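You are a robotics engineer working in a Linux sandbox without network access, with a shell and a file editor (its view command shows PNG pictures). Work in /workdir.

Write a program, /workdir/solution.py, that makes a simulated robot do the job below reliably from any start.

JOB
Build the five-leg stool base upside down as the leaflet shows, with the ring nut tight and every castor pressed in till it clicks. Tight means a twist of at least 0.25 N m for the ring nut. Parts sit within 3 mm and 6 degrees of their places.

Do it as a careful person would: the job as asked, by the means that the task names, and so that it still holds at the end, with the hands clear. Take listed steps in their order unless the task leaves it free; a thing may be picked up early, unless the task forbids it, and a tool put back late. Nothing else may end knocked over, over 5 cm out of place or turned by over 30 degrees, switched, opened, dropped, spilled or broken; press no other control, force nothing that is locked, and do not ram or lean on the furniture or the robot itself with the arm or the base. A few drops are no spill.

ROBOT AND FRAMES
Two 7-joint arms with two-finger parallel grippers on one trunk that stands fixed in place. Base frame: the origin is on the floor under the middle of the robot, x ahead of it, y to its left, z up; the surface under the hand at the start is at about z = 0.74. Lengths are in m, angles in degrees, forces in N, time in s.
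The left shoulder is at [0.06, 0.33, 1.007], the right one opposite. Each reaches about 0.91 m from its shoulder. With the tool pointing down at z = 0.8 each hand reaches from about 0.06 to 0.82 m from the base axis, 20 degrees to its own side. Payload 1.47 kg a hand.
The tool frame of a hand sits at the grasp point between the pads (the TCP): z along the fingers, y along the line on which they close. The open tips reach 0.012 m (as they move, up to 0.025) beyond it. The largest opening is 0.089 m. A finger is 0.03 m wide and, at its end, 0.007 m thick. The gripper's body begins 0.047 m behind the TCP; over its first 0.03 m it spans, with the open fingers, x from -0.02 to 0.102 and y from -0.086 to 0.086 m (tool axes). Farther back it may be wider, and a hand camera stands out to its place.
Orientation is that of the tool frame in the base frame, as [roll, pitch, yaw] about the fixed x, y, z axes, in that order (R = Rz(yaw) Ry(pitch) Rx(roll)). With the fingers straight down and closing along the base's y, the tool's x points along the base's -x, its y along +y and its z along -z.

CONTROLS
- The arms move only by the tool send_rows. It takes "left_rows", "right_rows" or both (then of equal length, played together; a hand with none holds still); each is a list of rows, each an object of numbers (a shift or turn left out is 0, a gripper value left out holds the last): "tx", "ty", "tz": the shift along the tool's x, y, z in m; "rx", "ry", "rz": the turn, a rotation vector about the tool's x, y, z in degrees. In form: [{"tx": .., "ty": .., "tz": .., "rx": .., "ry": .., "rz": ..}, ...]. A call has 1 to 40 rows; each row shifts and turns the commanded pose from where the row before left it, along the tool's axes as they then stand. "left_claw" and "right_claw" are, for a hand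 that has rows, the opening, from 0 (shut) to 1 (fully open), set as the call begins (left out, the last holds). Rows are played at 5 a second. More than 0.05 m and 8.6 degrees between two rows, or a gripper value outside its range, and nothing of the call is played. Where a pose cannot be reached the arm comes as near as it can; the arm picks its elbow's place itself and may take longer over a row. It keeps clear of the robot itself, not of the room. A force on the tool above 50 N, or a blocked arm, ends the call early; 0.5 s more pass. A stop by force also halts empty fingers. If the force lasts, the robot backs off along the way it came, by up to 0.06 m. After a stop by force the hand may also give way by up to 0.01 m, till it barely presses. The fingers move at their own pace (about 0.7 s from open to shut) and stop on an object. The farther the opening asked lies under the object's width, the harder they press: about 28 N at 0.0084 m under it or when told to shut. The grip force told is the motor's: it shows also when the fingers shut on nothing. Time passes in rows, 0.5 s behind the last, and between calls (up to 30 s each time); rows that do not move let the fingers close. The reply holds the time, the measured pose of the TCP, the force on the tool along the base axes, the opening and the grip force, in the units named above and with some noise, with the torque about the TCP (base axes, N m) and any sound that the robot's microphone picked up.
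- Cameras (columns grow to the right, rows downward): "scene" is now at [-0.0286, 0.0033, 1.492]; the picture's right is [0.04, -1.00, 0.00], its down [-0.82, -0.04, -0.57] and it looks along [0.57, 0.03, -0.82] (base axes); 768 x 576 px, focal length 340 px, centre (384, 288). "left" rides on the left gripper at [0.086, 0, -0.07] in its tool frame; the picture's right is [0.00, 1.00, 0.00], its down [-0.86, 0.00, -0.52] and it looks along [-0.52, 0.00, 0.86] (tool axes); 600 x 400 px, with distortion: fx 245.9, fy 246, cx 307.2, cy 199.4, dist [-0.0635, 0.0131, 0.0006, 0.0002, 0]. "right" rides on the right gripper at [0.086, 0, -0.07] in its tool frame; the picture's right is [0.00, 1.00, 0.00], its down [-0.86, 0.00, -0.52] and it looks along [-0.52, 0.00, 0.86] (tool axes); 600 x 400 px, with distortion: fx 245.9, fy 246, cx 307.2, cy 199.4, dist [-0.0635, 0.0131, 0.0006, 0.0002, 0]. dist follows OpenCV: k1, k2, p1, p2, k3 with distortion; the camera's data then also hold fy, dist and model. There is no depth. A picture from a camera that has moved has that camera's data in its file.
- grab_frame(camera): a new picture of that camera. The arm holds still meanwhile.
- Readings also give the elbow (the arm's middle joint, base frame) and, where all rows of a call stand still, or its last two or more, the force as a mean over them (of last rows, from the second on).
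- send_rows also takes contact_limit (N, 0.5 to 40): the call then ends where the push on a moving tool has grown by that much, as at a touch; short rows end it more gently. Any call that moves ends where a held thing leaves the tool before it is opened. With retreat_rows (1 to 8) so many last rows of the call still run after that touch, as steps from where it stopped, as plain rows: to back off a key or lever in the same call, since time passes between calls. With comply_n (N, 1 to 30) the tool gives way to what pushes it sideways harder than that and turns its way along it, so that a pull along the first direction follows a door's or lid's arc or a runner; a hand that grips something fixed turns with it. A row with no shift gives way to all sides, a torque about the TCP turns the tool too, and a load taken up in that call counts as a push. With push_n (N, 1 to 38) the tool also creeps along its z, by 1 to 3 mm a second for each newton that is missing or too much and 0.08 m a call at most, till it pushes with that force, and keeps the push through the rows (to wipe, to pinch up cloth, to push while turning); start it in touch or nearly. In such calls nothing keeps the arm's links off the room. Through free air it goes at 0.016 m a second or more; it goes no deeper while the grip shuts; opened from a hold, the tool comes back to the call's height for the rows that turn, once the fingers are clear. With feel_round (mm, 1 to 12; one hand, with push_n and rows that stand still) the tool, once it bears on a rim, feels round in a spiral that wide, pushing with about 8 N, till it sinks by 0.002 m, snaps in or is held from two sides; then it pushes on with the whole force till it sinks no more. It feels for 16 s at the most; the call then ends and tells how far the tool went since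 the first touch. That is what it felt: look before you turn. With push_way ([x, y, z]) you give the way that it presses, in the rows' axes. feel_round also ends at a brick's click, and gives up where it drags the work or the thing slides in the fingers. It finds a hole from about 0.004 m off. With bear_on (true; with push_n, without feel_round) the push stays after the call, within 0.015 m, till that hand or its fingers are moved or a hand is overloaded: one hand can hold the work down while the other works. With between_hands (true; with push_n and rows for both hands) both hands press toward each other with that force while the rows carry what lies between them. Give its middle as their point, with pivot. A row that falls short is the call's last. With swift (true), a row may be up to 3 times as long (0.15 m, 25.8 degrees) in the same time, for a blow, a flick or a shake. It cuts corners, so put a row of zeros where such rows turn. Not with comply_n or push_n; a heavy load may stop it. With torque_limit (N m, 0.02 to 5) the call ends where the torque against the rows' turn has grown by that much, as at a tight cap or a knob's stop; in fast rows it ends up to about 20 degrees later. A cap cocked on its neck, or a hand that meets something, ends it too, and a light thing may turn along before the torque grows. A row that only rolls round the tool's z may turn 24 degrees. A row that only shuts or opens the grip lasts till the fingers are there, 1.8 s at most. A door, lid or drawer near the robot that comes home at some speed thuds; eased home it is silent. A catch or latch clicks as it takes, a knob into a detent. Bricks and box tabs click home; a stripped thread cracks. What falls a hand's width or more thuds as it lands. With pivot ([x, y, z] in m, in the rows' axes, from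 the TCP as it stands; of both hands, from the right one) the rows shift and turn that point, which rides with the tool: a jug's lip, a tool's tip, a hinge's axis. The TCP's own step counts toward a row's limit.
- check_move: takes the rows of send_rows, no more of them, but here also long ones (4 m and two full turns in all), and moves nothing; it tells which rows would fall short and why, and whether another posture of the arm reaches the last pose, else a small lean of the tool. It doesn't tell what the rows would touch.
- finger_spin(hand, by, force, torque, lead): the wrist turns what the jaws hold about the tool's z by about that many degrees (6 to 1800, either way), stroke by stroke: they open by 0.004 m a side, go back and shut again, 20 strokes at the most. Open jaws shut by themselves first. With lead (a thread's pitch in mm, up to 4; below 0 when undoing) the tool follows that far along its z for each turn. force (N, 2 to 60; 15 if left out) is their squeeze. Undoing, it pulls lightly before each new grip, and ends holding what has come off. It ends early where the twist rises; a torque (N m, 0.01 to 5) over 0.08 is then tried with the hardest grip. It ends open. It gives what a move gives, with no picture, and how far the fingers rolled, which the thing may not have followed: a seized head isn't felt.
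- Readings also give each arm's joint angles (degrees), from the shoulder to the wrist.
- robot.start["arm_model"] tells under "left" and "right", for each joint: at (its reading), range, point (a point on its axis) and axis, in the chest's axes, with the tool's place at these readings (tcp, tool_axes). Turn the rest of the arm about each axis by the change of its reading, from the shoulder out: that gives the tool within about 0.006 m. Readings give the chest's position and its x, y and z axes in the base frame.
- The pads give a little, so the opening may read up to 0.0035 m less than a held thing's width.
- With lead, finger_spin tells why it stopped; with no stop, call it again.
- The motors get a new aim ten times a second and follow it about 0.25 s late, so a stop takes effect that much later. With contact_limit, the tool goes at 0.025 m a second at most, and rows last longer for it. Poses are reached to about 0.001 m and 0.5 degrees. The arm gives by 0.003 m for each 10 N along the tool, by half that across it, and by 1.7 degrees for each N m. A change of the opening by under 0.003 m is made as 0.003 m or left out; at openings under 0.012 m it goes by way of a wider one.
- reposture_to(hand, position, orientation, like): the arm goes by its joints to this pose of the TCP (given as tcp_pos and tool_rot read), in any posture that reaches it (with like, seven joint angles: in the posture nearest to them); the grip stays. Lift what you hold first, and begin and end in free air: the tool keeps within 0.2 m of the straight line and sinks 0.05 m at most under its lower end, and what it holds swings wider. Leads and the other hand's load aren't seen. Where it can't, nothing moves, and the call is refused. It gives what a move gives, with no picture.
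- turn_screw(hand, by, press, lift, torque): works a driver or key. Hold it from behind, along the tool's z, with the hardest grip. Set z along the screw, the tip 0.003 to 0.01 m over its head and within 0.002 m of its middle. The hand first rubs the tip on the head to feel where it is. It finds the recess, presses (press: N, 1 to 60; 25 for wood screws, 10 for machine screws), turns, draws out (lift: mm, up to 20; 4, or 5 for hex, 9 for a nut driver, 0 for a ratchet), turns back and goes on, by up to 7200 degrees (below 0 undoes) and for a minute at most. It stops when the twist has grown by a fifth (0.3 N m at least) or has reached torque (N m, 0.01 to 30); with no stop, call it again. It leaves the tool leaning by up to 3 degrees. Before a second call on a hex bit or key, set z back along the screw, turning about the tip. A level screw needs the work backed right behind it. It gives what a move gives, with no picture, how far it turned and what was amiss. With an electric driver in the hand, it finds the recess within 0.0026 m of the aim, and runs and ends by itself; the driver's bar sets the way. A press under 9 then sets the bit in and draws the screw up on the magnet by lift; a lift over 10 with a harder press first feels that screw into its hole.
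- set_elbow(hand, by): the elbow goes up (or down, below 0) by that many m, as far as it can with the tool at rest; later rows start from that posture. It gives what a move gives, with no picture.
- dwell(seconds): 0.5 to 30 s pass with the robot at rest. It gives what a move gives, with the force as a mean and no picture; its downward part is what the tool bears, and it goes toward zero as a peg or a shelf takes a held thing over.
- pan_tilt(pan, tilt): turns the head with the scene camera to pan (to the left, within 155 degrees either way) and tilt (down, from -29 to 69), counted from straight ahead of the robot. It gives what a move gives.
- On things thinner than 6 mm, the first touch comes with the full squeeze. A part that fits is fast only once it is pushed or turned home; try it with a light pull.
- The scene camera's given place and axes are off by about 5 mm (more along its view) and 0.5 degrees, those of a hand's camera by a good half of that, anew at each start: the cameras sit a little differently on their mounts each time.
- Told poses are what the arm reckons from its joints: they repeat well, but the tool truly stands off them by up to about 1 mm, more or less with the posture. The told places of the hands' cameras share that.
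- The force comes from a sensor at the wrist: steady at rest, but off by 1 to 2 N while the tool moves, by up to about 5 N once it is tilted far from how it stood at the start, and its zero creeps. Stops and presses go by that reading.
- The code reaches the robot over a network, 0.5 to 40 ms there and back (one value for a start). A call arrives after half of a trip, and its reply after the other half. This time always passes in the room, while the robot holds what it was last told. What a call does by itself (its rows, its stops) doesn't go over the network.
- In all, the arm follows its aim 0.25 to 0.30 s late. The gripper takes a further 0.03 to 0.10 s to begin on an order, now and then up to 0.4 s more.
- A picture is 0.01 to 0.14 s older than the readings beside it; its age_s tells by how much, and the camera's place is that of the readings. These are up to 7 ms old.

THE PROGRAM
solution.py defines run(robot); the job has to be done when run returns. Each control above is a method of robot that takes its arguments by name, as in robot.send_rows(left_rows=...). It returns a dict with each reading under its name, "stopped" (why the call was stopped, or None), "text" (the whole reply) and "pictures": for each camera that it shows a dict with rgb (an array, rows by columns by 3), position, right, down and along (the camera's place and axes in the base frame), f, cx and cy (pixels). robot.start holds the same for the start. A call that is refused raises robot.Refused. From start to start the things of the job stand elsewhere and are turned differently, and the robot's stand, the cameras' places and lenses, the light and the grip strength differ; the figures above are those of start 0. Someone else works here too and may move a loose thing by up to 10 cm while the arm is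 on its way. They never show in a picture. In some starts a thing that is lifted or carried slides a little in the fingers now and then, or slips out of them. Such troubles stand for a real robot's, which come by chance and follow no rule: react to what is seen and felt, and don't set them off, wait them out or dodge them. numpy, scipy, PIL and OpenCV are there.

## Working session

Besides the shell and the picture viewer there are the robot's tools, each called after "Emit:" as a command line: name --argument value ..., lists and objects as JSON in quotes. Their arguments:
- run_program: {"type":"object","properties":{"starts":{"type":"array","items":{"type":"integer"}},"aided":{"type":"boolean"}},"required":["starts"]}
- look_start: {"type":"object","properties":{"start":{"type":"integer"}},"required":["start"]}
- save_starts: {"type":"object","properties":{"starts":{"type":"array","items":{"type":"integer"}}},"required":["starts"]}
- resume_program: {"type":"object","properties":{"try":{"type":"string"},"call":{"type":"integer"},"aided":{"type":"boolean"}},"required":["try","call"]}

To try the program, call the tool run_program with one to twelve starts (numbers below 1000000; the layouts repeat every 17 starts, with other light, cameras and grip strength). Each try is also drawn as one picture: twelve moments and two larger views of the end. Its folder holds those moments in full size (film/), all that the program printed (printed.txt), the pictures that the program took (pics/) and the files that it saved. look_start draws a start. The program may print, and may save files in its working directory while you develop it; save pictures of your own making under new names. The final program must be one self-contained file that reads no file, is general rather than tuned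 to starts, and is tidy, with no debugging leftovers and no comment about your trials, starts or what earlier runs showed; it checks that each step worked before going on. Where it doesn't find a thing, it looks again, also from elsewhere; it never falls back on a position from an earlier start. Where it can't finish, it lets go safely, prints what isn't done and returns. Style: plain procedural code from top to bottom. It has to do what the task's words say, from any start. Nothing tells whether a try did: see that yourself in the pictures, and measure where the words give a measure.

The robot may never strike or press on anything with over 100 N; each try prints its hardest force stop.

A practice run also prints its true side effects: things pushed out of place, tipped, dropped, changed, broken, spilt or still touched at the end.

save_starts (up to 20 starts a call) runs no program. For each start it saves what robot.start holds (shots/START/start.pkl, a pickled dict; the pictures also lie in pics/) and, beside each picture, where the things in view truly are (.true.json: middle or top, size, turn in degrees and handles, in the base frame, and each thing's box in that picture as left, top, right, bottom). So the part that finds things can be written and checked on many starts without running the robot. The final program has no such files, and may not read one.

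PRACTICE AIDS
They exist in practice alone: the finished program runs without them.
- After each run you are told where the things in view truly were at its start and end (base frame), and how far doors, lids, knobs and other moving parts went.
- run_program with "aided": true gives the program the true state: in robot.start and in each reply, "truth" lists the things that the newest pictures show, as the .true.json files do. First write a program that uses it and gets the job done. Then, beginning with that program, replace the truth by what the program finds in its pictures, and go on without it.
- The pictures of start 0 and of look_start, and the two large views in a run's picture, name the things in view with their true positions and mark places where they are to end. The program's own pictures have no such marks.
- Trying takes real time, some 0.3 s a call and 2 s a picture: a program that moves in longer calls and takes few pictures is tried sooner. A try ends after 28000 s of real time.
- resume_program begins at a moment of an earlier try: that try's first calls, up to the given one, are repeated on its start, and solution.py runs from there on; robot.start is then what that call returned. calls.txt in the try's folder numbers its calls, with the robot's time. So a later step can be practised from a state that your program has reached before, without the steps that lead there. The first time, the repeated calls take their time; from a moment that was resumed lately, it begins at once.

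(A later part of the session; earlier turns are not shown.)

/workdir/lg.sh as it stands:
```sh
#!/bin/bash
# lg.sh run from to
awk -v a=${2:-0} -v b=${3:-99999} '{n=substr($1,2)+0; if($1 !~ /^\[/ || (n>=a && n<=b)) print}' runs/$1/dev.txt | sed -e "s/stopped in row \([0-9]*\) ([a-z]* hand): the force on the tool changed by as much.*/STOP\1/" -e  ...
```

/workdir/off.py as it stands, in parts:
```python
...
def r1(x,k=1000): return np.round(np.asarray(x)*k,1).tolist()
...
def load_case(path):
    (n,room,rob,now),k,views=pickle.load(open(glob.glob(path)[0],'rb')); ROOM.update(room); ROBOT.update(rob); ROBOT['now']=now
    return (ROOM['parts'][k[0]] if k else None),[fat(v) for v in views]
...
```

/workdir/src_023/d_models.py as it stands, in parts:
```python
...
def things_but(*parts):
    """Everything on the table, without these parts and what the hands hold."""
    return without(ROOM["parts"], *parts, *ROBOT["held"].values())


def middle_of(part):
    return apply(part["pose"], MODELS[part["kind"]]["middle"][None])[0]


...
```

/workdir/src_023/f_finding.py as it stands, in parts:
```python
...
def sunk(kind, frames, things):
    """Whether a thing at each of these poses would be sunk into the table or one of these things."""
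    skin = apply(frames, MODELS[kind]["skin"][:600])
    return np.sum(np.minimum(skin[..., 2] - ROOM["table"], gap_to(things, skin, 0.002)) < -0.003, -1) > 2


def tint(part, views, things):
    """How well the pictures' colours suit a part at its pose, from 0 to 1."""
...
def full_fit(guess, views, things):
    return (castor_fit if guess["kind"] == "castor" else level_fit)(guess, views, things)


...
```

Emit:
run_program --starts '[83,84,87,88,89,90,92,94,97,99]'

```text
start 83: the program ran to its end; ended at 2303 s after 1271 calls; force stops 0; side effects: none; picture: runs/023_start83/film.png
truly, at the start (base frame, m): slotted hub middle [0.607, 0.084, 0.777], turned -157.0 degrees; locking plate middle [0.725, -0.272, 0.768], turned -90.0 degrees; base leg middle [0.461, 0.481, 0.775], turned 76.0 degrees; socket insert middle [0.467, -0.358, 0.767], turned -90.0 degrees; base leg middle [0.534, 0.431, 0.775], turned 89.0 degrees; socket insert middle [0.551, -0.358, 0.767], turned -90.0 degrees; base leg middle [0.618, 0.43, 0.775], turned 89.0 degrees; socket insert middle [0.507, -0.364, 0.767], turned -35.0 degrees; base leg middle [0.702, 0.43, 0.775], turned 89.0 degrees; socket insert middle [0.672, -0.373, 0.767], turned -41.0 degrees; base leg middle [0.786, 0.429, 0.775], turned 89.0 degrees; socket insert middle [0.814, -0.22, 0.767], turned -50.0 degrees; ring nut middle [0.64, -0.166, 0.749], turned 15.0 degrees; grey castor middle [0.471, -0.428, 0.796], turned 0.0 degrees; grey castor middle [0.555, -0.428, 0.796], turned 0.0 degrees; grey castor middle [0.639, -0.428, 0.796], turned 0.0 degrees
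truly, at the end (base frame, m): slotted hub middle [0.607, 0.042, 0.777], turned 84.0 degrees; locking plate middle [0.607, 0.043, 0.794], turned -75.0 degrees; base leg middle [0.466, 0.057, 0.763], turned 174.0 degrees; socket insert middle [0.782, -0.115, 0.771], turned -132.0 degrees; base leg middle [0.578, 0.181, 0.763], turned 102.0 degrees; base leg middle [0.545, -0.085, 0.763], turned -117.0 degrees; socket insert middle [0.374, 0.066, 0.771], turned -126.0 degrees; base leg middle [0.731, 0.112, 0.763], turned 29.0 degrees; socket insert middle [0.558, 0.272, 0.771], turned 153.0 degrees; base leg middle [0.713, -0.053, 0.763], turned -42.0 degrees; socket insert middle [0.502, -0.168, 0.771], turned -164.0 degrees; ring nut middle [0.607, 0.042, 0.811], turned 11.0 degrees; grey castor middle [0.795, -0.126, 0.805], turned -42.0 degrees; grey castor middle [0.827, 0.165, 0.805], turned 29.0 degrees; grey castor middle [0.357, 0.068, 0.805], turned 174.0 degrees; grey castor middle [0.495, -0.183, 0.805], turned -118.0 degrees
Trouble: the leg was not gripped well.
Trouble: the plate did not come up with the hand.
Trouble: the right arm was stopped on its way.
Trouble: the castor is not to be found.
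Trouble: the castor did not come up with the hand.
Trouble: the right arm was stopped on its way.
en"])
                     ~~~~^^^^^^
  File "/workdir/src/g_motion.py", line 151, in look
    play(camera, [{}])
    ~~~~^^^^^^^^^^^^^^
  File "/workdir/src/g_motion.py", line 44, in play
    return command("send_rows", **{hand + "_rows": rows}, **options)["stopped"]
           ~~~~~~~^^^^^^^^^^^^^^^^^^^^^^^^^^^^^^^^^^^^^^^^^^^^^^^^^^
  File "<string>", line 11, in command
RuntimeError: too long

start 84: the program ran to its end; ended at 1226 s after 763 calls; force stops 0; side effects: none; picture: runs/023_start84/film.png
truly, at the start (base frame, m): slotted hub middle [0.542, 0.199, 0.777], turned -167.0 degrees; locking plate middle [0.616, -0.221, 0.768], turned -89.0 degrees; base leg middle [0.361, 0.482, 0.775], turned 92.0 degrees; socket insert middle [0.389, -0.327, 0.767], turned -88.0 degrees; base leg middle [0.445, 0.485, 0.775], turned 92.0 degrees; socket insert middle [0.471, -0.31, 0.767], turned 24.0 degrees; base leg middle [0.538, 0.477, 0.775], turned 87.0 degrees; socket insert middle [0.528, -0.309, 0.767], turned -89.0 degrees; base leg middle [0.612, 0.491, 0.775], turned 92.0 degrees; socket insert middle [0.569, -0.303, 0.767], turned 91.0 degrees; base leg middle [0.696, 0.494, 0.775], turned 92.0 degrees; socket insert middle [0.696, -0.305, 0.767], turned -89.0 degrees; ring nut middle [0.325, -0.099, 0.749], turned 175.0 degrees; grey castor middle [0.366, -0.383, 0.796], turned 2.0 degrees; grey castor middle [0.45, -0.381, 0.796], turned 2.0 degrees; grey castor middle [0.53, -0.389, 0.791], turned 54.0 degrees
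truly, at the end (base frame, m): slotted hub middle [0.512, 0.089, 0.777], turned 11.0 degrees; locking plate middle [0.513, 0.089, 0.794], turned -54.0 degrees; base leg middle [0.617, -0.008, 0.763], turned -43.0 degrees; socket insert middle [0.41, -0.123, 0.771], turned -76.0 degrees; base leg middle [0.451, -0.039, 0.763], turned -116.0 degrees; socket insert middle [0.279, 0.118, 0.771], turned 173.0 degrees; base leg middle [0.638, 0.157, 0.763], turned 28.0 degrees; socket insert middle [0.685, -0.071, 0.771], turned 117.0 degrees; base leg middle [0.487, 0.228, 0.763], turned 100.0 degrees; socket insert middle [0.72, 0.201, 0.771], turned -121.0 degrees; base leg middle [0.371, 0.107, 0.763], turned 173.0 degrees; socket insert middle [0.47, 0.319, 0.771], turned -33.0 degrees; ring nut middle [0.512, 0.089, 0.811], turned 63.0 degrees; grey castor middle [0.467, 0.336, 0.805], turned 102.0 degrees; grey castor middle [0.697, -0.083, 0.805], turned -42.0 degrees; grey castor middle [0.734, 0.209, 0.805], turned 29.0 degrees
The stool base is built.

start 87: the program ran to its end; ended at 1835 s after 1138 calls; force stops 0; side effects: none; picture: runs/023_start87/film.png
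truly, at the start (base frame, m): slotted hub middle [0.457, 0.141, 0.777], turned -135.0 degrees; locking plate middle [0.575, -0.222, 0.768], turned -90.0 degrees; base leg middle [0.275, 0.572, 0.775], turned 67.0 degrees; socket insert middle [0.318, -0.288, 0.762], turned -55.0 degrees; base leg middle [0.372, 0.548, 0.775], turned 90.0 degrees; socket insert middle [0.401, -0.308, 0.767], turned -90.0 degrees; base leg middle [0.453, 0.588, 0.775], turned 87.0 degrees; socket insert middle [0.244, -0.319, 0.75], turned 80.0 degrees; base leg middle [0.54, 0.549, 0.775], turned 90.0 degrees; socket insert middle [0.579, -0.324, 0.767], turned -76.0 degrees; base leg middle [0.66, 0.408, 0.773], turned 66.0 degrees; socket insert middle [0.662, -0.116, 0.75], turned -175.0 degrees; ring nut middle [0.288, -0.161, 0.758], turned -163.0 degrees; grey castor middle [0.328, -0.343, 0.787], turned -83.0 degrees; grey castor middle [0.413, -0.371, 0.791], turned -87.0 degrees; grey castor middle [0.489, -0.378, 0.796], turned 0.0 degrees
truly, at the end (base frame, m): slotted hub middle [0.463, 0.109, 0.777], turned 23.0 degrees; locking plate middle [0.463, 0.109, 0.794], turned -58.0 degrees; base leg middle [0.584, 0.036, 0.763], turned -31.0 degrees; socket insert middle [0.229, 0.09, 0.771], turned 155.0 degrees; base leg middle [0.322, 0.097, 0.763], turned -175.0 degrees; socket insert middle [0.371, 0.326, 0.771], turned -143.0 degrees; base leg middle [0.432, -0.029, 0.763], turned -102.0 degrees; base leg middle [0.407, 0.24, 0.763], turned 113.0 degrees; base leg middle [0.57, 0.203, 0.763], turned 41.0 degrees; ring nut middle [0.463, 0.109, 0.811], turned -11.0 degrees; grey castor middle [0.409, -0.136, 0.805], turned -103.0 degrees; grey castor middle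 [0.653, 0.275, 0.805], turned 41.0 degrees; grey castor middle [0.365, 0.341, 0.805], turned 113.0 degrees; grey castor middle [0.678, -0.02, 0.805], turned -31.0 degrees; grey castor middle [0.212, 0.088, 0.805], turned -175.0 degrees; leg board middle [0.456, 0.548, 0.746], turned -90.0 degrees
Trouble: the left arm was stopped on its way.
Trouble: the hub did not come up with the hand.
Trouble: the leg was not gripped well.
Trouble: the right arm was stopped on its way.
The stool base is built.

start 88: the program ran to its end; ended at 1467 s after 871 calls; force stops 0; side effects: none; picture: runs/023_start88/film.png
truly, at the start (base frame, m): slotted hub middle [0.643, 0.039, 0.777], turned -60.0 degrees; locking plate middle [0.675, -0.272, 0.768], turned -90.0 degrees; base leg middle [0.394, 0.509, 0.775], turned 84.0 degrees; socket insert middle [0.417, -0.358, 0.767], turned -90.0 degrees; base leg middle [0.51, 0.5, 0.775], turned 94.0 degrees; socket insert middle [0.501, -0.358, 0.767], turned -90.0 degrees; base leg middle [0.594, 0.506, 0.775], turned 94.0 degrees; socket insert middle [0.585, -0.358, 0.767], turned -90.0 degrees; base leg middle [0.678, 0.512, 0.775], turned 94.0 degrees; socket insert middle [0.777, -0.161, 0.755], turned -152.0 degrees; base leg middle [0.8, 0.435, 0.775], turned 54.0 degrees; socket insert middle [0.732, -0.366, 0.767], turned 85.0 degrees; ring nut middle [0.545, -0.202, 0.759], turned -41.0 degrees; grey castor middle [0.464, -0.52, 0.774], turned 148.0 degrees; grey castor middle [0.505, -0.428, 0.796], turned 0.0 degrees; grey castor middle [0.589, -0.428, 0.796], turned 0.0 degrees
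truly, at the end (base frame, m): slotted hub middle [0.554, 0.09, 0.777], turned -67.0 degrees; locking plate middle [0.555, 0.09, 0.794], turned -52.0 degrees; base leg middle [0.416, 0.121, 0.763], turned 168.0 degrees; socket insert middle [0.71, -0.085, 0.771], turned -48.0 degrees; base leg middle [0.685, 0.147, 0.763], turned 23.0 degrees; socket insert middle [0.533, 0.324, 0.771], turned 51.0 degrees; base leg middle [0.541, 0.231, 0.763], turned 95.0 degrees; socket insert middle [0.434, -0.111, 0.771], turned -61.0 degrees; base leg middle [0.482, -0.031, 0.763], turned -121.0 degrees; socket insert middle [0.325, 0.141, 0.771], turned -102.0 degrees; base leg middle [0.648, -0.016, 0.763], turned -48.0 degrees; socket insert middle [0.771, 0.184, 0.771], turned 60.0 degrees; ring nut middle [0.554, 0.09, 0.811], turned -166.0 degrees; grey castor middle [0.425, -0.125, 0.805], turned -121.0 degrees; grey castor middle [0.721, -0.097, 0.805], turned -48.0 degrees; grey castor middle [0.531, 0.34, 0.805], turned 95.0 degrees
Trouble: the insert was not gripped well.
The stool base is built.

start 89: the program ran to its end; ended at 1402 s after 837 calls; force stops 0; side effects: none; picture: runs/023_start89/film.png
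truly, at the start (base frame, m): slotted hub middle [0.571, 0.071, 0.777], turned 35.0 degrees; locking plate middle [0.562, -0.268, 0.768], turned -87.0 degrees; base leg middle [0.32, 0.5, 0.775], turned 90.0 degrees; socket insert middle [0.308, -0.365, 0.767], turned -88.0 degrees; base leg middle [0.404, 0.5, 0.775], turned 90.0 degrees; socket insert middle [0.513, -0.386, 0.767], turned 133.0 degrees; base leg middle [0.488, 0.5, 0.775], turned 90.0 degrees; socket insert middle [0.445, -0.376, 0.767], turned 118.0 degrees; base leg middle [0.57, 0.524, 0.775], turned 90.0 degrees; socket insert middle [0.56, -0.355, 0.767], turned -88.0 degrees; base leg middle [0.715, 0.36, 0.763], turned 83.0 degrees; socket insert middle [0.687, -0.149, 0.75], turned -7.0 degrees; ring nut middle [0.382, -0.15, 0.749], turned -73.0 degrees; grey castor middle [0.315, -0.435, 0.796], turned 3.0 degrees; grey castor middle [0.399, -0.431, 0.796], turned 3.0 degrees; grey castor middle [0.478, -0.441, 0.791], turned 78.0 degrees
truly, at the end (base frame, m): slotted hub middle [0.505, 0.058, 0.777], turned 95.0 degrees; locking plate middle [0.505, 0.058, 0.794], turned -64.0 degrees; base leg middle [0.628, -0.015, 0.763], turned -30.0 degrees; base leg middle [0.612, 0.152, 0.763], turned 41.0 degrees; base leg middle [0.364, 0.044, 0.763], turned -174.0 degrees; socket insert middle [0.413, 0.274, 0.771], turned -24.0 degrees; base leg middle [0.449, 0.188, 0.763], turned 113.0 degrees; socket insert middle [0.682, 0.213, 0.771], turned 72.0 degrees; base leg middle [0.474, -0.08, 0.763], turned -103.0 degrees; socket insert middle [0.272, 0.035, 0.771], turned 156.0 degrees; ring nut middle [0.505, 0.058, 0.811], turned -109.0 degrees; grey castor middle [0.722, -0.07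, 0.805], turned -30.0 degrees; grey castor middle [0.694, 0.225, 0.805], turned 42.0 degrees; grey castor middle [0.406, 0.289, 0.805], turned 113.0 degrees; grey castor middle [0.255, 0.033, 0.805], turned -174.0 degrees; grey castor middle [0.449, -0.187, 0.805], turned -103.0 degrees
The stool base is built.

start 90: the program ran to its end; ended at 2301 s after 1231 calls; force stops 0; side effects: none; picture: runs/023_start90/film.png
truly, at the start (base frame, m): slotted hub middle [0.684, 0.073, 0.777], turned -60.0 degrees; locking plate middle [0.725, -0.272, 0.768], turned -90.0 degrees; base leg middle [0.454, 0.519, 0.775], turned -60.0 degrees; socket insert middle [0.438, -0.351, 0.767], turned 147.0 degrees; base leg middle [0.563, 0.541, 0.775], turned 85.0 degrees; socket insert middle [0.503, -0.367, 0.767], turned 172.0 degrees; base leg middle [0.538, 0.318, 0.763], turned 2.0 degrees; socket insert middle [0.635, -0.358, 0.767], turned -90.0 degrees; base leg middle [0.719, 0.493, 0.775], turned 87.0 degrees; socket insert middle [0.832, -0.187, 0.755], turned -16.0 degrees; base leg middle [0.875, 0.497, 0.772], turned -32.0 degrees; socket insert middle [0.673, -0.368, 0.767], turned 74.0 degrees; ring nut middle [0.46, -0.212, 0.761], turned -89.0 degrees; grey castor middle [0.435, -0.47, 0.778], turned -9.0 degrees; grey castor middle [0.553, -0.46, 0.776], turned 56.0 degrees; grey castor middle [0.639, -0.428, 0.796], turned 0.0 degrees
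truly, at the end (base frame, m): slotted hub middle [0.568, 0.108, 0.777], turned -18.0 degrees; locking plate middle [0.568, 0.107, 0.794], turned 117.0 degrees; base leg middle [0.453, 0.024, 0.763], turned -144.0 degrees; socket insert middle [0.643, 0.33, 0.771], turned -109.0 degrees; base leg middle [0.452, 0.191, 0.763], turned 144.0 degrees; socket insert middle [0.378, -0.031, 0.771], turned -24.0 degrees; base leg middle [0.613, 0.242, 0.763], turned 71.0 degrees; socket insert middle [0.802, 0.101, 0.771], turned 58.0 degrees; base leg middle [0.613, -0.026, 0.763], turned -71.0 degrees; socket insert middle [0.642, -0.115, 0.771], turned -71.0 degrees; base leg middle [0.71, 0.104, 0.763], turned -2.0 degrees; socket insert middle [0.377, 0.246, 0.771], turned -84.0 degrees; ring nut middle [0.568, 0.108, 0.811], turned -76.0 degrees; grey castor middle [0.903, 0.125, 0.764], turned -14.0 degrees; grey castor middle [0.553, -0.46, 0.776], turned 56.0 degrees; grey castor middle [0.364, -0.04, 0.805], turned -144.0 degrees
Trouble: the insert was not gripped well.
Trouble: the castor is not to be found.
Trouble: the right arm was stopped on its way.
Trouble: the right arm was stopped on its way.
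Trouble: the castor is not where it was.
Trouble: the castor did not click.
~~~~~~~~^^
  File "/workdir/src/g_motion.py", line 182, in look_everywhere
    views.append(look(hand))
                 ~~~~^^^^^^
  File "/workdir/src/g_motion.py", line 152, in look
    return make_view(camera, command("grab_frame", camera=camera)["pictures"][camera])
                             ~~~~~~~^^^^^^^^^^^^^^^^^^^^^^^^^^^^^
  File "<string>", line 11, in command
RuntimeError: too long

start 92: the program ran to its end; ended at 1373 s after 799 calls; force stops 0; side effects: none; picture: runs/023_start92/film.png
truly, at the start (base frame, m): slotted hub middle [0.617, 0.142, 0.777], turned 64.0 degrees; locking plate middle [0.725, -0.222, 0.768], turned -90.0 degrees; base leg middle [0.428, 0.409, 0.772], turned 72.0 degrees; socket insert middle [0.447, -0.331, 0.767], turned 1.0 degrees; base leg middle [0.524, 0.561, 0.775], turned 90.0 degrees; socket insert middle [0.51, -0.307, 0.767], turned -114.0 degrees; base leg middle [0.606, 0.389, 0.763], turned -164.0 degrees; socket insert middle [0.583, -0.307, 0.767], turned 38.0 degrees; base leg middle [0.692, 0.562, 0.775], turned 90.0 degrees; socket insert middle [0.719, -0.308, 0.767], turned -90.0 degrees; base leg middle [0.855, 0.591, 0.77], turned -125.0 degrees; socket insert middle [0.758, -0.323, 0.767], turned -7.0 degrees; ring nut middle [0.611, -0.099, 0.749], turned -33.0 degrees; grey castor middle [0.411, -0.405, 0.772], turned 1.0 degrees; grey castor middle [0.555, -0.378, 0.796], turned 0.0 degrees; grey castor middle [0.639, -0.378, 0.796], turned 0.0 degrees
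truly, at the end (base frame, m): slotted hub middle [0.577, 0.16, 0.777], turned 60.0 degrees; locking plate middle [0.577, 0.16, 0.794], turned -24.0 degrees; base leg middle [0.471, 0.065, 0.763], turned -138.0 degrees; socket insert middle [0.672, -0.056, 0.771], turned 98.0 degrees; base leg middle [0.634, 0.03, 0.763], turned -66.0 degrees; socket insert middle [0.374, 0.28, 0.771], turned -91.0 degrees; base leg middle [0.454, 0.232, 0.763], turned 149.0 degrees; socket insert middle [0.811, 0.183, 0.771], turned 95.0 degrees; base leg middle [0.608, 0.299, 0.763], turned 77.0 degrees; socket insert middle [0.629, 0.39, 0.771], turned -87.0 degrees; base leg middle [0.718, 0.174, 0.763], turned 6.0 degrees; socket insert middle [0.403, 0.003, 0.771], turned 70.0 degrees; ring nut middle [0.577, 0.16, 0.811], turned 140.0 degrees; grey castor middle [0.679, -0.071, 0.805], turned -66.0 degrees; grey castor middle [0.632, 0.406, 0.805], turned 77.0 degrees; grey castor middle [0.828, 0.185, 0.805], turned 6.0 degrees
The stool base is built.

start 94: the program ran to its end; ended at 1321 s after 814 calls; force stops 0; side effects: none; picture: runs/023_start94/film.png
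truly, at the start (base frame, m): slotted hub middle [0.558, 0.021, 0.777], turned 157.0 degrees; locking plate middle [0.544, -0.276, 0.768], turned -91.0 degrees; base leg middle [0.28, 0.503, 0.775], turned 115.0 degrees; socket insert middle [0.285, -0.357, 0.767], turned -91.0 degrees; base leg middle [0.382, 0.497, 0.775], turned 90.0 degrees; socket insert middle [0.369, -0.358, 0.767], turned -91.0 degrees; base leg middle [0.348, 0.353, 0.763], turned 1.0 degrees; socket insert middle [0.453, -0.36, 0.767], turned -91.0 degrees; base leg middle [0.521, 0.515, 0.775], turned 107.0 degrees; socket insert middle [0.554, -0.365, 0.767], turned 163.0 degrees; base leg middle [0.692, 0.323, 0.756], turned -3.0 degrees; socket insert middle [0.664, -0.239, 0.767], turned 96.0 degrees; ring nut middle [0.324, -0.261, 0.761], turned -24.0 degrees; grey castor middle [0.288, -0.427, 0.796], turned -1.0 degrees; grey castor middle [0.372, -0.428, 0.796], turned -1.0 degrees; grey castor middle [0.456, -0.43, 0.796], turned -1.0 degrees
truly, at the end (base frame, m): slotted hub middle [0.464, 0.06, 0.777], turned 95.0 degrees; locking plate middle [0.463, 0.059, 0.794], turned 163.0 degrees; base leg middle [0.571, 0.153, 0.763], turned 41.0 degrees; socket insert middle [0.412, -0.169, 0.771], turned -104.0 degrees; base leg middle [0.323, 0.046, 0.763], turned -175.0 degrees; socket insert middle [0.23, 0.038, 0.771], turned -74.0 degrees; base leg middle [0.407, 0.191, 0.763], turned 113.0 degrees; base leg middle [0.432, -0.078, 0.763], turned -103.0 degrees; socket insert middle [0.641, 0.215, 0.771], turned -8.0 degrees; base leg middle [0.586, -0.012, 0.763], turned -30.0 degrees; ring nut middle [0.464, 0.06, 0.811], turned -142.0 degrees; grey castor middle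 [0.681, -0.067, 0.805], turned -30.0 degrees; grey castor middle [0.364, 0.291, 0.805], turned 114.0 degrees; grey castor middle [0.654, 0.225, 0.805], turned 41.0 degrees; grey castor middle [0.213, 0.036, 0.805], turned -174.0 degrees; grey castor middle [0.408, -0.185, 0.805], turned -103.0 degrees
Trouble: the leg was not gripped well.
The stool base is built.

start 97: the program ran to its end; ended at 1528 s after 922 calls; force stops 0; side effects: none; picture: runs/023_start97/film.png
truly, at the start (base frame, m): slotted hub middle [0.689, 0.089, 0.777], turned -21.0 degrees; locking plate middle [0.725, -0.322, 0.768], turned -90.0 degrees; base leg middle [0.456, 0.454, 0.775], turned 91.0 degrees; socket insert middle [0.596, -0.415, 0.767], turned -104.0 degrees; base leg middle [0.529, 0.276, 0.77], turned 88.0 degrees; socket insert middle [0.526, -0.404, 0.767], turned -22.0 degrees; base leg middle [0.596, 0.367, 0.775], turned 90.0 degrees; socket insert middle [0.635, -0.408, 0.767], turned -90.0 degrees; base leg middle [0.708, 0.459, 0.775], turned 91.0 degrees; socket insert middle [0.799, -0.425, 0.767], turned 92.0 degrees; base leg middle [0.845, 0.477, 0.773], turned -71.0 degrees; socket insert middle [0.805, -0.231, 0.755], turned 18.0 degrees; ring nut middle [0.433, -0.393, 0.761], turned -162.0 degrees; grey castor middle [0.455, -0.569, 0.768], turned -49.0 degrees; grey castor middle [0.55, -0.484, 0.791], turned 87.0 degrees; grey castor middle [0.639, -0.478, 0.796], turned 0.0 degrees
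truly, at the end (base frame, m): slotted hub middle [0.606, -0.002, 0.777], turned -54.0 degrees; locking plate middle [0.606, -0.003, 0.794], turned -51.0 degrees; base leg middle [0.563, -0.137, 0.763], turned -108.0 degrees; base leg middle [0.721, 0.081, 0.763], turned 36.0 degrees; base leg middle [0.561, 0.132, 0.763], turned 108.0 degrees; base leg middle [0.464, -0.003, 0.763], turned 180.0 degrees; base leg middle [0.722, -0.085, 0.763], turned -35.0 degrees; socket insert middle [0.371, -0.003, 0.771], turned 168.0 degrees; ring nut middle [0.606, -0.002, 0.811], turned -163.0 degrees; grey castor middle [0.355, -0.003, 0.805], turned -180.0 degrees; grey castor middle [0.527, 0.236, 0.805], turned 108.0 degrees; grey castor middle [0.81, 0.145, 0.805], turned 36.0 degrees; grey castor middle [0.812, -0.148, 0.805], turned -36.0 degrees; grey castor middle [0.529, -0.242, 0.805], turned -108.0 degrees; leg board middle [0.624, 0.457, 0.746], turned -89.0 degrees; castor board middle [0.635, -0.39, 0.759], turned -90.0 degrees
Trouble: the left hand met something.
The stool base is built.

start 99: the program ran to its end; ended at 2302 s after 1324 calls; force stops 0; side effects: none; picture: runs/023_start99/film.png
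truly, at the start (base frame, m): slotted hub middle [0.675, 0.069, 0.777], turned -118.0 degrees; locking plate middle [0.707, -0.22, 0.768], turned -87.0 degrees; base leg middle [0.418, 0.469, 0.775], turned 108.0 degrees; socket insert middle [0.453, -0.319, 0.767], turned -87.0 degrees; base leg middle [0.542, 0.523, 0.775], turned 95.0 degrees; socket insert middle [0.537, -0.315, 0.767], turned -87.0 degrees; base leg middle [0.619, 0.484, 0.775], turned 98.0 degrees; socket insert middle [0.586, -0.32, 0.767], turned 145.0 degrees; base leg middle [0.705, 0.463, 0.775], turned 79.0 degrees; socket insert middle [0.818, -0.177, 0.767], turned 154.0 degrees; base leg middle [0.84, 0.498, 0.773], turned 123.0 degrees; socket insert middle [0.729, -0.307, 0.767], turned 127.0 degrees; ring nut middle [0.552, -0.155, 0.758], turned 124.0 degrees; grey castor middle [0.483, -0.484, 0.779], turned 105.0 degrees; grey castor middle [0.545, -0.385, 0.796], turned 3.0 degrees; grey castor middle [0.629, -0.38, 0.796], turned 3.0 degrees
truly, at the end (base frame, m): slotted hub middle [0.58, 0.063, 0.777], turned -96.0 degrees; locking plate middle [0.579, 0.062, 0.794], turned -51.0 degrees; base leg middle [0.473, 0.156, 0.763], turned 139.0 degrees; socket insert middle [0.615, -0.14, 0.784], turned -22.0 degrees; base leg middle [0.634, 0.194, 0.763], turned 68.0 degrees; socket insert middle [0.814, 0.041, 0.771], turned 86.0 degrees; base leg middle [0.455, -0.006, 0.763], turned -152.0 degrees; socket insert middle [0.467, 0.165, 0.784], turned 61.0 degrees; base leg middle [0.612, -0.075, 0.763], turned -76.0 degrees; socket insert middle [0.374, -0.05, 0.771], turned -62.0 degrees; base leg middle [0.721, 0.05, 0.763], turned -5.0 degrees; ring nut middle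 [0.58, 0.063, 0.811], turned 104.0 degrees; grey castor middle [0.39, 0.228, 0.805], turned 139.0 degrees; grey castor middle [0.359, -0.058, 0.805], turned -152.0 degrees; grey castor middle [0.83, 0.04, 0.805], turned -6.0 degrees; grey castor middle [0.676, 0.295, 0.805], turned 67.0 degrees
Trouble: the leg was not gripped well.
Trouble: the castor did not go in.
Trouble: the castor did not click.
Trouble: the castor is not in its socket.
Trouble: the castor is not where it was.
Trouble: the castor is not where it was.
Trouble: the castor is not where it was.
Trouble: the castor is not where it was.
ok(hand))
                 ~~~~^^^^^^
  File "/workdir/src/g_motion.py", line 151, in look
    play(camera, [{}])
    ~~~~^^^^^^^^^^^^^^
  File "/workdir/src/g_motion.py", line 44, in play
    return command("send_rows", **{hand + "_rows": rows}, **options)["stopped"]
           ~~~~~~~^^^^^^^^^^^^^^^^^^^^^^^^^^^^^^^^^^^^^^^^^^^^^^^^^^
  File "<string>", line 11, in command
RuntimeError: too long
```

```bash
cd /workdir; grep -n "FAILED\|FIT_\|SURVEY\|SET_HUB\|SCREW\|STRAIGHT" runs/023_start83/dev.txt | cut -c1-120 | awk '{printf "%s | ", $0} END {print ""}' | sed 's/ real [0-9]* cpu [0-9]*//g'; ./lg.sh 023_start83 0 75 260 | head -14
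```

```text
1:[2 t7] SURVEY | 13:[66 t96] SET_HUB hub | 22:[85 t154] FIT_LEG leg | 36:[105 t181] FIT_LEG leg | 52:[128 t210] FIT_LEG leg | 66:[149 t240] FIT_LEG leg | 80:[171 t269] FIT_LEG leg | 84:[178 t294] FAILED fit_leg the leg was not gripped well | 92:[200 t325] FIT_LEG leg | 109:[233 t366] FIT_PLATE plate | 115:[243 t383] FAILED fit_plate the plate did not come up with the hand | 123:[268 t416] FIT_PLATE plate | 152:[309 t474] SCREW_NUT nut | 166:[355 t614] STRAIGHTEN_LEGS hub | 174:[391 t666] FIT_INSERT insert | 200:[442 t755] FIT_INSERT insert | 217:[473 t800] FIT_INSERT insert | 239:[510 t845] FIT_INSERT insert | 260:[538 t898] FIT_INSERT insert | 276:[566 t941] FIT_CASTOR castor | 283:[576 t986] FAILED fit_castor the right arm was stopped on its way | 291:[644 t1091] FAILED hunt the castor is not to be found | 292:[644 t1091] FAILED recover the castor is not to be found | 303:[746 t1282] FIT_CASTOR castor | 337:[818 t1427] FIT_CASTOR castor | 354:[895 t1579] FAILED fit_castor the castor did not come up with the hand | 362:[923 t1612] FIT_CASTOR castor | 408:[1020 t1820] FIT_CASTOR castor | 440:[1117 t1993] FIT_CASTOR castor | 447:[1128 t2040] FAILED fit_castor the right arm was stopped on its way | 455:[1159 t2079] FIT_CASTOR castor | 487:[1227 t2213] FIT_CASTOR castor | 
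2 SURVEY
15 POSTURE off by 12 left [12.2 -1.8 0 120 8.8 43.1 -23.2] [.2 -1.8 11.9 119.9 9.5 43.3 -23.6]
66 found hub .48 [-3.6 1.1 .3 0 0 -.3] True
66 room [378 -567] [931.5 169.9 739.7 -4.1 28.9 15.7] [[.8 2.7 -3.6 -.1 0 0] [-4.8 -.2 2.8 .2 -.1 0] [.3 -.2 -.2 0 .1 0]]
66 tray [632.1 -355.1 749.7]/0.31F
66 board [619.6 429.9 746.1]/0.55F
66 hub [606.8 85 763.6]/0.37F
66 plate [725.1 -270.6 764]/0.62F
66 nut [640 -164.6 749]/0.65F
66 leg [619.4 422.7 771.2]/0.65F [535 423.2 771.1]/0.60F [788 422 771.1]/0.58F [703.4 422.3 771.2]/0.58F [459.4 473.5 771.1]/0.56F
66 insert [506.5 -363.4 772.1]/0.61F [672 -372.2 772.1]/0.61F [466.2 -357.3 772]/0.58F [814.5 -218.3 772.1]/0.59F [550.8 -357.3 772.1]/0.62F
66 castor [555.9 -427.2 809.3]/0.52F [640 -427.2 809.4]/0.52F [471 -427.5 808.4]/0.52F [724.3 -427.2 809]/0.51F [794.8 -484.4 772.6]/0.40
66 SET_HUB hub
66 grip left hub [606.8 85 740.2] [0 0 1] fit cost .0 lean 0 w 38
```

```bash
cd /workdir; ./lg.sh 023_start83 560 930 190
```

```text
562 right {cl: 4} F [-.5 .3 0] w 14.1 z 812.2 Tz -.01 STOP10
566 tamp insert 1.6
566 FIT_CASTOR castor
566 grip right castor [704.3 -427.7 754.8] [-.1 0 1] fit cost .2 lean 12 w 48
570 see castor True [.54] [-.2 .5 0 0 0 .4]
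572 right {cl: 5} F [-.6 .2 -.2] w 60.2 z 823.0 Tz -.03 
573 gripped True w 48.0
576 reposture_to right {} F [-1.7 -.4 -.6] w .0 z 831.6 Tz .08 stopped (right hand): the held thing left the tool; the commanded pose is now the measured one
576 POSTURE off by 19 right [29 37 0 91.5 -41 58.4 113.3] [24.6 40.9 -6 82.8 -21.7 64.7 115.2]
576 FAILED fit_castor the right arm was stopped on its way
576 RECOVER castor
577 dwell right {seconds: 1} F [.3 -.7 -.2] w .0 z 832.3 Tz -.04 
579 FIND_STOOL
589 see hub True [.65] [-.5 0 0 0 0 .2]
589 HUNT castor
604 fit castor 4 .05 [-.7 0 .8] 
618 POSTURE off by 15 left [12.2 -1.8 0 120 8.8 43.1 -23.2] [-2.5 -1.8 14.7 119.9 9.3 43.1 -23.5]
644 FAILED hunt the castor is not to be found
644 FAILED recover the castor is not to be found
644 RECOVER castor
645 dwell right {seconds: 1} F [-.6 .2 -.6] w 88.3 z 1120.4 Tz -.02 
645 FIND_STOOL
654 see hub True [.65] [-.1 .1 0 0 0 .1]
654 HUNT castor
667 fit castor 4 .04 [-.6 0 .8] 
681 POSTURE off by 13 left [12.2 -1.8 0 120 8.8 43.1 -23.2] [-.7 -1.8 13 120 9.1 43.1 -23.5]
707 found castor .44 [-104.1 76.6 -23.5 25.3 85.8 -32.6] False
707 LOOK_AGAIN
720 POSTURE off by 14 left [12.2 -1.8 0 120 8.8 43.1 -23.2] [-1.3 -1.8 13.4 119.9 9.7 43.1 -23.9]
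746 FIT_CASTOR castor
746 HUNT castor
758 fit castor 4 .47 [0 1 0] 
758 found castor .47 [.1 -2.4 1.2 1 2.3 2.5] None
758 grip right castor [559 -176.3 764] [0 1 0] carry cost 1.0 lean 1 w 54
762 see castor True [.52] [.6 1.5 1.2 0 -.5 -1.5]
764 right {cl: 5} F [-.8 .2 -.5] w 66.6 z 776.4 Tz -.03 
765 gripped True w 54.4
768 put [605.7 -100.7 764] [0 1 0] lean 0 cost 11.5 
770 held castor [.51] .51 [-.6 -1 -.4 -.2 -.6 .1] w 54.4
772 right {cl: 3} F [-.8 .1 -.4] w 54.4 z 777.1 Tz -.03 STOP10
774 HUNT castor
786 fit castor 4 .48 [0 1 0] 
786 found castor .48 [.1 1.2 -.1 0 -.7 -.1] None
786 grip right castor [605.8 -99.4 763.9] [0 1 0] carry cost 1.0 lean 45 w 54
790 see castor True [.6] [-.1 -.3 1 -.2 -.1 -.2]
792 right {cl: 5} F [-1.3 1.6 -1.4] w 65.3 z 772.3 Tz -.07 
793 gripped True w 54.4
796 line_up leg [511.4 -175.1 763.7] lean 45 cost 4.4
798 held castor [.53] .53 [-2.5 .5 -1.3 0 .1 0] w 54.4
798 see leg True [.52] [0 3.9 0 0 0 -.9]
801 held castor [.54] .54 [-2.5 .7 -1.3 .2 .2 .1] w 54.4
801 see leg True [.44 .43 .42 .39 .41 .4 .42] [2.7 -1.3 0 0 0 -1.1]
801 offset [.3 -.4 60]
803 right {cl: 5 cn: 2} F [-.7 .2 -.5] w 54.4 z 828.5 Tz .0 STOP10
803 lowered [.3 .2 1.2]
805 SWIVEL castor
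805 grip right castor [508 -169.7 765.2] [0 0 1] fit cost .2 lean 15 w 48
809 see castor True [.54] [.4 1.4 0 0 0 -.3]
811 right {cl: 5} F [-.4 -.6 -.3] w 59.5 z 834.9 Tz -.03 
812 gripped True w 48.0
813 press [-.3 1.6 1.5] turn [0 0 0]
814 right {} F [-4.8 -3.7 15.6] w 48.0 z 834.8 Tz -.01 
815 right {} F [-6 -4.8 19.6] w 48.0 z 834.0 Tz .01 heard: snap
818 FIT_CASTOR castor
818 grip right castor [620.2 -427.4 755.1] [-.1 0 1] fit cost .2 lean 12 w 48
822 see castor True [.54] [-.2 .3 0 0 0 0]
824 right {cl: 5} F [-1 .2 -.3] w 59.2 z 823.8 Tz -.04 
825 gripped True w 48.0
828 put [674.4 -185.7 744.1] [-.8 0 .7] lean 34 cost 5.3 
830 held castor [.45] .45 [-1.2 .2 -1.3 -.4 -1.1 -.2] w 48.0
832 right {cl: 3} F [0 -.7 .5] w 48.0 z 779.1 Tz .02 STOP11
834 HUNT castor
846 fit castor 4 .47 [-.8 0 .6] 
860 POSTURE off by 14 left [12.2 -1.8 0 120 8.8 43.1 -23.2] [-1.5 -1.9 13.7 119.9 9.2 43.3 -23.4]
886 found castor .45 [.3 -1.3 .4 -2.8 -.7 .3] False
886 grip left castor [674.7 -187.1 744.5] [-.8 0 .6] fit cost .5 lean 22 w 48
890 see castor True [.53] [1.6 -1.3 .9 0 -.1 .3]
892 left {cl: 5} F [-.6 -.7 -1.1] w 60.2 z 781.2 Tz .04 
893 gripped True w 48.0
895 left {} F [-.7 -.4 -.9] w 22.1 z 851.1 Tz .03 stopped in row 3 (left hand): the held thing left the tool; the commanded pose is now the measured one
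895 FAILED fit_castor the castor did not come up with the hand
895 RECOVER castor
896 dwell right {seconds: 1} F [-.8 -.1 -.6] w 62.1 z 1119.7 Tz -.03 
898 FIND_STOOL
907 see hub True [.66] [0 -.1 0 0 0 -.1]
907 HUNT castor
923 fit castor 4 .04 [-.7 0 .7] 
923 found castor .44 [35 28.6 -51.9 -47.5 76.1 4.8] False
923 FIT_CASTOR castor
923 grip right castor [712 -159.5 763] [0 1 0] fetch cost 2.8 lean 0 w 52
927 see castor True [.54] [-1.6 0 -.1 -.2 -.3 -1]
929 right {cl: 5} F [-.9 -.3 -.4] w 62.1 z 774.4 Tz -.03 
930 gripped True w 46.7
  File "<string>" line 113 in run
  File "/workdir/src/j_job.py" line 409 in run
  persist(step next_part(kind))
  ~~~~~~~^^^^^^^^^^^^^^^^^^^^^^^
  File "/workdir/src/j_job.py" line 109 in persist
  return step(part)
  File "<string>" line 91 in g
  File "/workdir/src/j_job.py" line 344 in fit_castor
  hand place = bring(castor goals)
  ~~~~~^^^^^^^^^^^^^^^
  File "/workdir/src/i_handling.py" line 252 in bring
  if pick(hand part grasp):
  ~~~~^^^^^^^^^^^^^^^^^^^
  File "/workdir/src/i_handling.py" line 123 in pick
  if not grip(hand part grasp):
  ~~~~^^^^^^^^^^^^^^^^^^^
  File "<string>" line 63 in grip
  File "/workdir/src/i_handling.py" line 100 in grip
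  views points = [look(hand)] hand_points(grasp["open"])
  ~~~~^^^^^^
  File "/workdir/src/g_motion.py" line 151 in look
  play(camera [{}])
  ~~~~^^^^^^^^^^^^^^
  File "/workdir/src/g_motion.py" line 44 in play
  return command("send_rows" **{hand + "_rows": rows} **options)["stopped"]
  ~~~~~~~^^^^^^^^^^^^^^^^^^^^^^^^^^^^^^^^^^^^^^^^^^^^^^^^^^
  File "<string>" line 11 in command
RuntimeError: too long
```

```bash
cd /workdir; ./lg.sh 023_start83 930 1280 150 | grep "^[0-9]" | grep -v "see \|{cl\|gripped\|POSTURE\|right {} F\|left {} F\|held castor"; cat > t28.py <<'EOF'
exec(open('off.py').read())
for p in sorted(glob.glob(sys.argv[1])):
    part,views=load_case(p)
    if part['kind']!='castor': continue
    things=things_but(part); fit=full_fit(part,views,things)
    print(p[-14:],len(views),'share %.2f tint %.2f'%(fit['share'],tint(fit,views,things)),'sunk',sunk('castor',fit['pose'],things),r1(middle_of(fit)),flush=True)
EOF
export OMP_NUM_THREADS=1; python t28.py 'runs/023_start83/c*hunt.pkl'
```

```text
933 put [460.9 -3.7 764] [0 1 0] lean 1 cost 11.5 
939 HUNT castor
951 fit castor 4 .47 [.8 0 -.6] 
951 found castor .47 [-78.2 4.1 24.7 51.1 -76 37.4] None
951 grip right castor [382.8 .4 788.7] [.8 0 -.6] carry cost 1.0 lean 10 w 48
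962 put [648 -84.5 751.4] [1 0 0] lean 29 cost 10.1 
968 HUNT castor
980 fit castor 4 .47 [1 0 -.1] 
980 found castor .47 [.2 -1.2 3.6 4.4 .5 -.2] None
980 grip right castor [648.2 -85.7 755] [1 0 -.1] carry cost 1.2 lean 50 w 48
991 line_up leg [371.7 66.6 763.6] lean 45 cost 4.4
1002 offset [.4 .2 60.6]
1004 lowered [-2.1 .6 1.3]
1006 SWIVEL castor
1006 grip left castor [373.8 66.6 765.1] [0 0 1] fit cost .2 lean 15 w 48
1015 press [1.7 -.7 1.6] turn [-.2 .1 .2]
1020 FIT_CASTOR castor
1020 grip right castor [536.6 -427.7 755.1] [-.1 0 1] fit cost .2 lean 12 w 48
1031 put [674.4 -185.7 744.1] [-.8 0 .7] lean 34 cost 5.3 
1037 HUNT castor
1049 fit castor 4 .46 [-.8 0 .6] 
1089 found castor .45 [.8 -.3 .3 -2.8 -.4 .8] False
1089 grip left castor [675.2 -186.1 744.3] [-.8 0 .6] fit cost .5 lean 22 w 48
1099 REFUSED reposture_to it found no way there; nothing moved
1101 line_up leg [813.4 160.4 763.8] lean 30 cost .0
1109 offset [-.1 -.3 59.8]
1111 lowered [.5 .1 2]
1111 press [.5 .1 2] turn [.3 -.3 .4]
1117 FIT_CASTOR castor
1117 grip right castor [450.4 -427.9 754.1] [-.1 0 1] fit cost .2 lean 12 w 48
1128 FAILED fit_castor the right arm was stopped on its way
1128 RECOVER castor
1129 dwell right {seconds: 1} F [-.5 -.5 -.6] w .0 z 906.3 Tz -.02 
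1131 FIND_STOOL
1141 HUNT castor
1159 fit castor 4 .04 [-.4 0 .9] 
1159 found castor .54 [202.9 79.1 -92.7 29.9 -89.4 -6.1] False
1159 FIT_CASTOR castor
1159 HUNT castor
1171 fit castor 4 .48 [.9 -.4 .2] 
1171 found castor .48 [.9 2.5 3.2 1.5 -3.5 2] None
1171 grip right castor [764.7 -233.8 756.9] [.9 -.4 .2] fetch cost 3.3 lean 62 w 68
1182 REFUSED reposture_to it found no way there; nothing moved
1185 put [488 -237.7 753.8] [-.5 0 .9] lean 46 cost 7.7 
1191 HUNT castor
1203 fit castor 4 .52 [-.8 0 .6] 
1203 found castor .52 [-1 7.1 2.7 22.1 -.1 -.4] False
1203 grip right castor [487 -230.6 756.5] [-.8 0 .6] fit cost .5 lean 22 w 48
1214 line_up leg [783.7 -117.5 763.8] lean 30 cost .0
1219 offset [.1 .2 60.7]
1221 lowered [.5 -.5 1.9]
1221 press [.5 -.5 1.9] turn [.1 -.1 -.2]
1227 FIT_CASTOR castor
1227 HUNT castor
1238 fit castor 3 .46 [-.3 .9 .2] 
1238 found castor .46 [-1.3 .4 -.4 .2 0 -.2] None
1238 grip right castor [850 -495 766.8] [-.3 .9 .2] fetch cost 3.2 lean 46 w 72
1250 put [474.4 -14.3 744.1] [-.8 0 .7] lean 25 cost 5.0 
1256 HUNT castor
1268 fit castor 4 .51 [-.8 0 .6] 
1268 found castor .51 [0 2.8 .5 3.3 -1.6 .8] None
1268 grip left castor [474.4 -11.4 744.5] [-.8 0 .6] fit cost .2 lean 38 w 48
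1272 Traceback (most recent call last):
1272 END mem 433
/c0604hunt.pkl 4 share 0.05 tint 0.20 sunk False [658.3, -203.5, 820.4]
/c0667hunt.pkl 4 share 0.04 tint 0.19 sunk False [659.7, -202.2, 821.9]
/c0758hunt.pkl 4 share 0.47 tint 0.66 sunk False [612.7, -155.0, 764.2]
/c0786hunt.pkl 4 share 0.48 tint 0.69 sunk False [648.0, -138.8, 764.4]
/c0846hunt.pkl 4 share 0.47 tint 0.50 sunk False [647.8, -140.5, 765.3]
/c0923hunt.pkl 4 share 0.04 tint 0.17 sunk False [651.4, -141.5, 835.1]
/c0951hunt.pkl 4 share 0.47 tint 0.56 sunk False [427.6, -28.1, 766.1]
/c0980hunt.pkl 4 share 0.47 tint 0.54 sunk False [648.1, -142.2, 766.7]
/c1049hunt.pkl 4 share 0.46 tint 0.49 sunk False [648.0, -139.8, 765.4]
/c1159hunt.pkl 4 share 0.04 tint 0.14 sunk False [587.1, -289.6, 891.8]
/c1171hunt.pkl 4 share 0.48 tint 0.68 sunk False [714.2, -234.8, 785.0]
/c1203hunt.pkl 4 share 0.52 tint 0.77 sunk True [486.6, -284.5, 777.1]
/c1238hunt.pkl 3 share 0.46 tint 0.86 sunk False [793.6, -483.8, 772.3]
/c1268hunt.pkl 4 share 0.51 tint 0.54 sunk False [448.1, -58.8, 764.5]
```

```bash
cd /workdir; ./lg.sh 023_start90 0 70 300 | grep "room\|castor\|insert"; grep -n "FAILED\|FIT_CASTOR" runs/023_start90/dev.txt | cut -c1-100 | sed 's/ real [0-9]* cpu [0-9]*//g' | awk '{printf "%s | ", $0} END {print ""}'
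```

```text
68 room [380 -562] [936.4 -20.6 734.4 1.3 27.2 -3.7] [[2 1.4 1.7 -.1 .1 0] [1 .6 -6.3 -.4 .1 -.1] [1.1 1.3 0 -.3 .3 0]]
68 insert [502.6 -365.9 772]/0.67F [672.9 -367.1 772.1]/0.65F [635 -357 772.1]/0.65F [437.3 -349.2 772]/0.60F [832.9 -186 760.2]/0.53F
68 castor [808.3 -427.6 809.7]/0.59F [640 -427 809.4]/0.59F [723.8 -427.2 809.1]/0.59F [430.7 -481.4 771.5]/0.52 [563.5 -466.5 775.5]/0.50
158:[352 t634] FAILED fit_insert the insert was not gripped well | 279:[575 t998] FIT_CASTOR castor | 308:[634 t1130] FIT_CASTOR castor | 319:[706 t1270] FAILED hunt the castor is not to be found | 320:[706 t1270] FAILED fit_castor the castor is not to be found | 328:[732 t1337] FIT_CASTOR castor | 346:[757 t1386] FIT_CASTOR castor | 353:[769 t1432] FAILED fit_castor the right arm was stopped on its way | 361:[798 t1473] FIT_CASTOR castor | 381:[851 t1614] FAILED fit_castor the right arm was stopped on its way | 391:[918 t1701] FIT_CASTOR castor | 424:[987 t1863] FIT_CASTOR castor | 462:[1066 t2031] FAILED swivel the castor is not where it was | 463:[1066 t2031] FAILED fit_castor the castor is not where it was | 471:[1092 t2068] FIT_CASTOR castor | 520:[1177 t2223] FAILED fit_castor the castor did not click | 
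```

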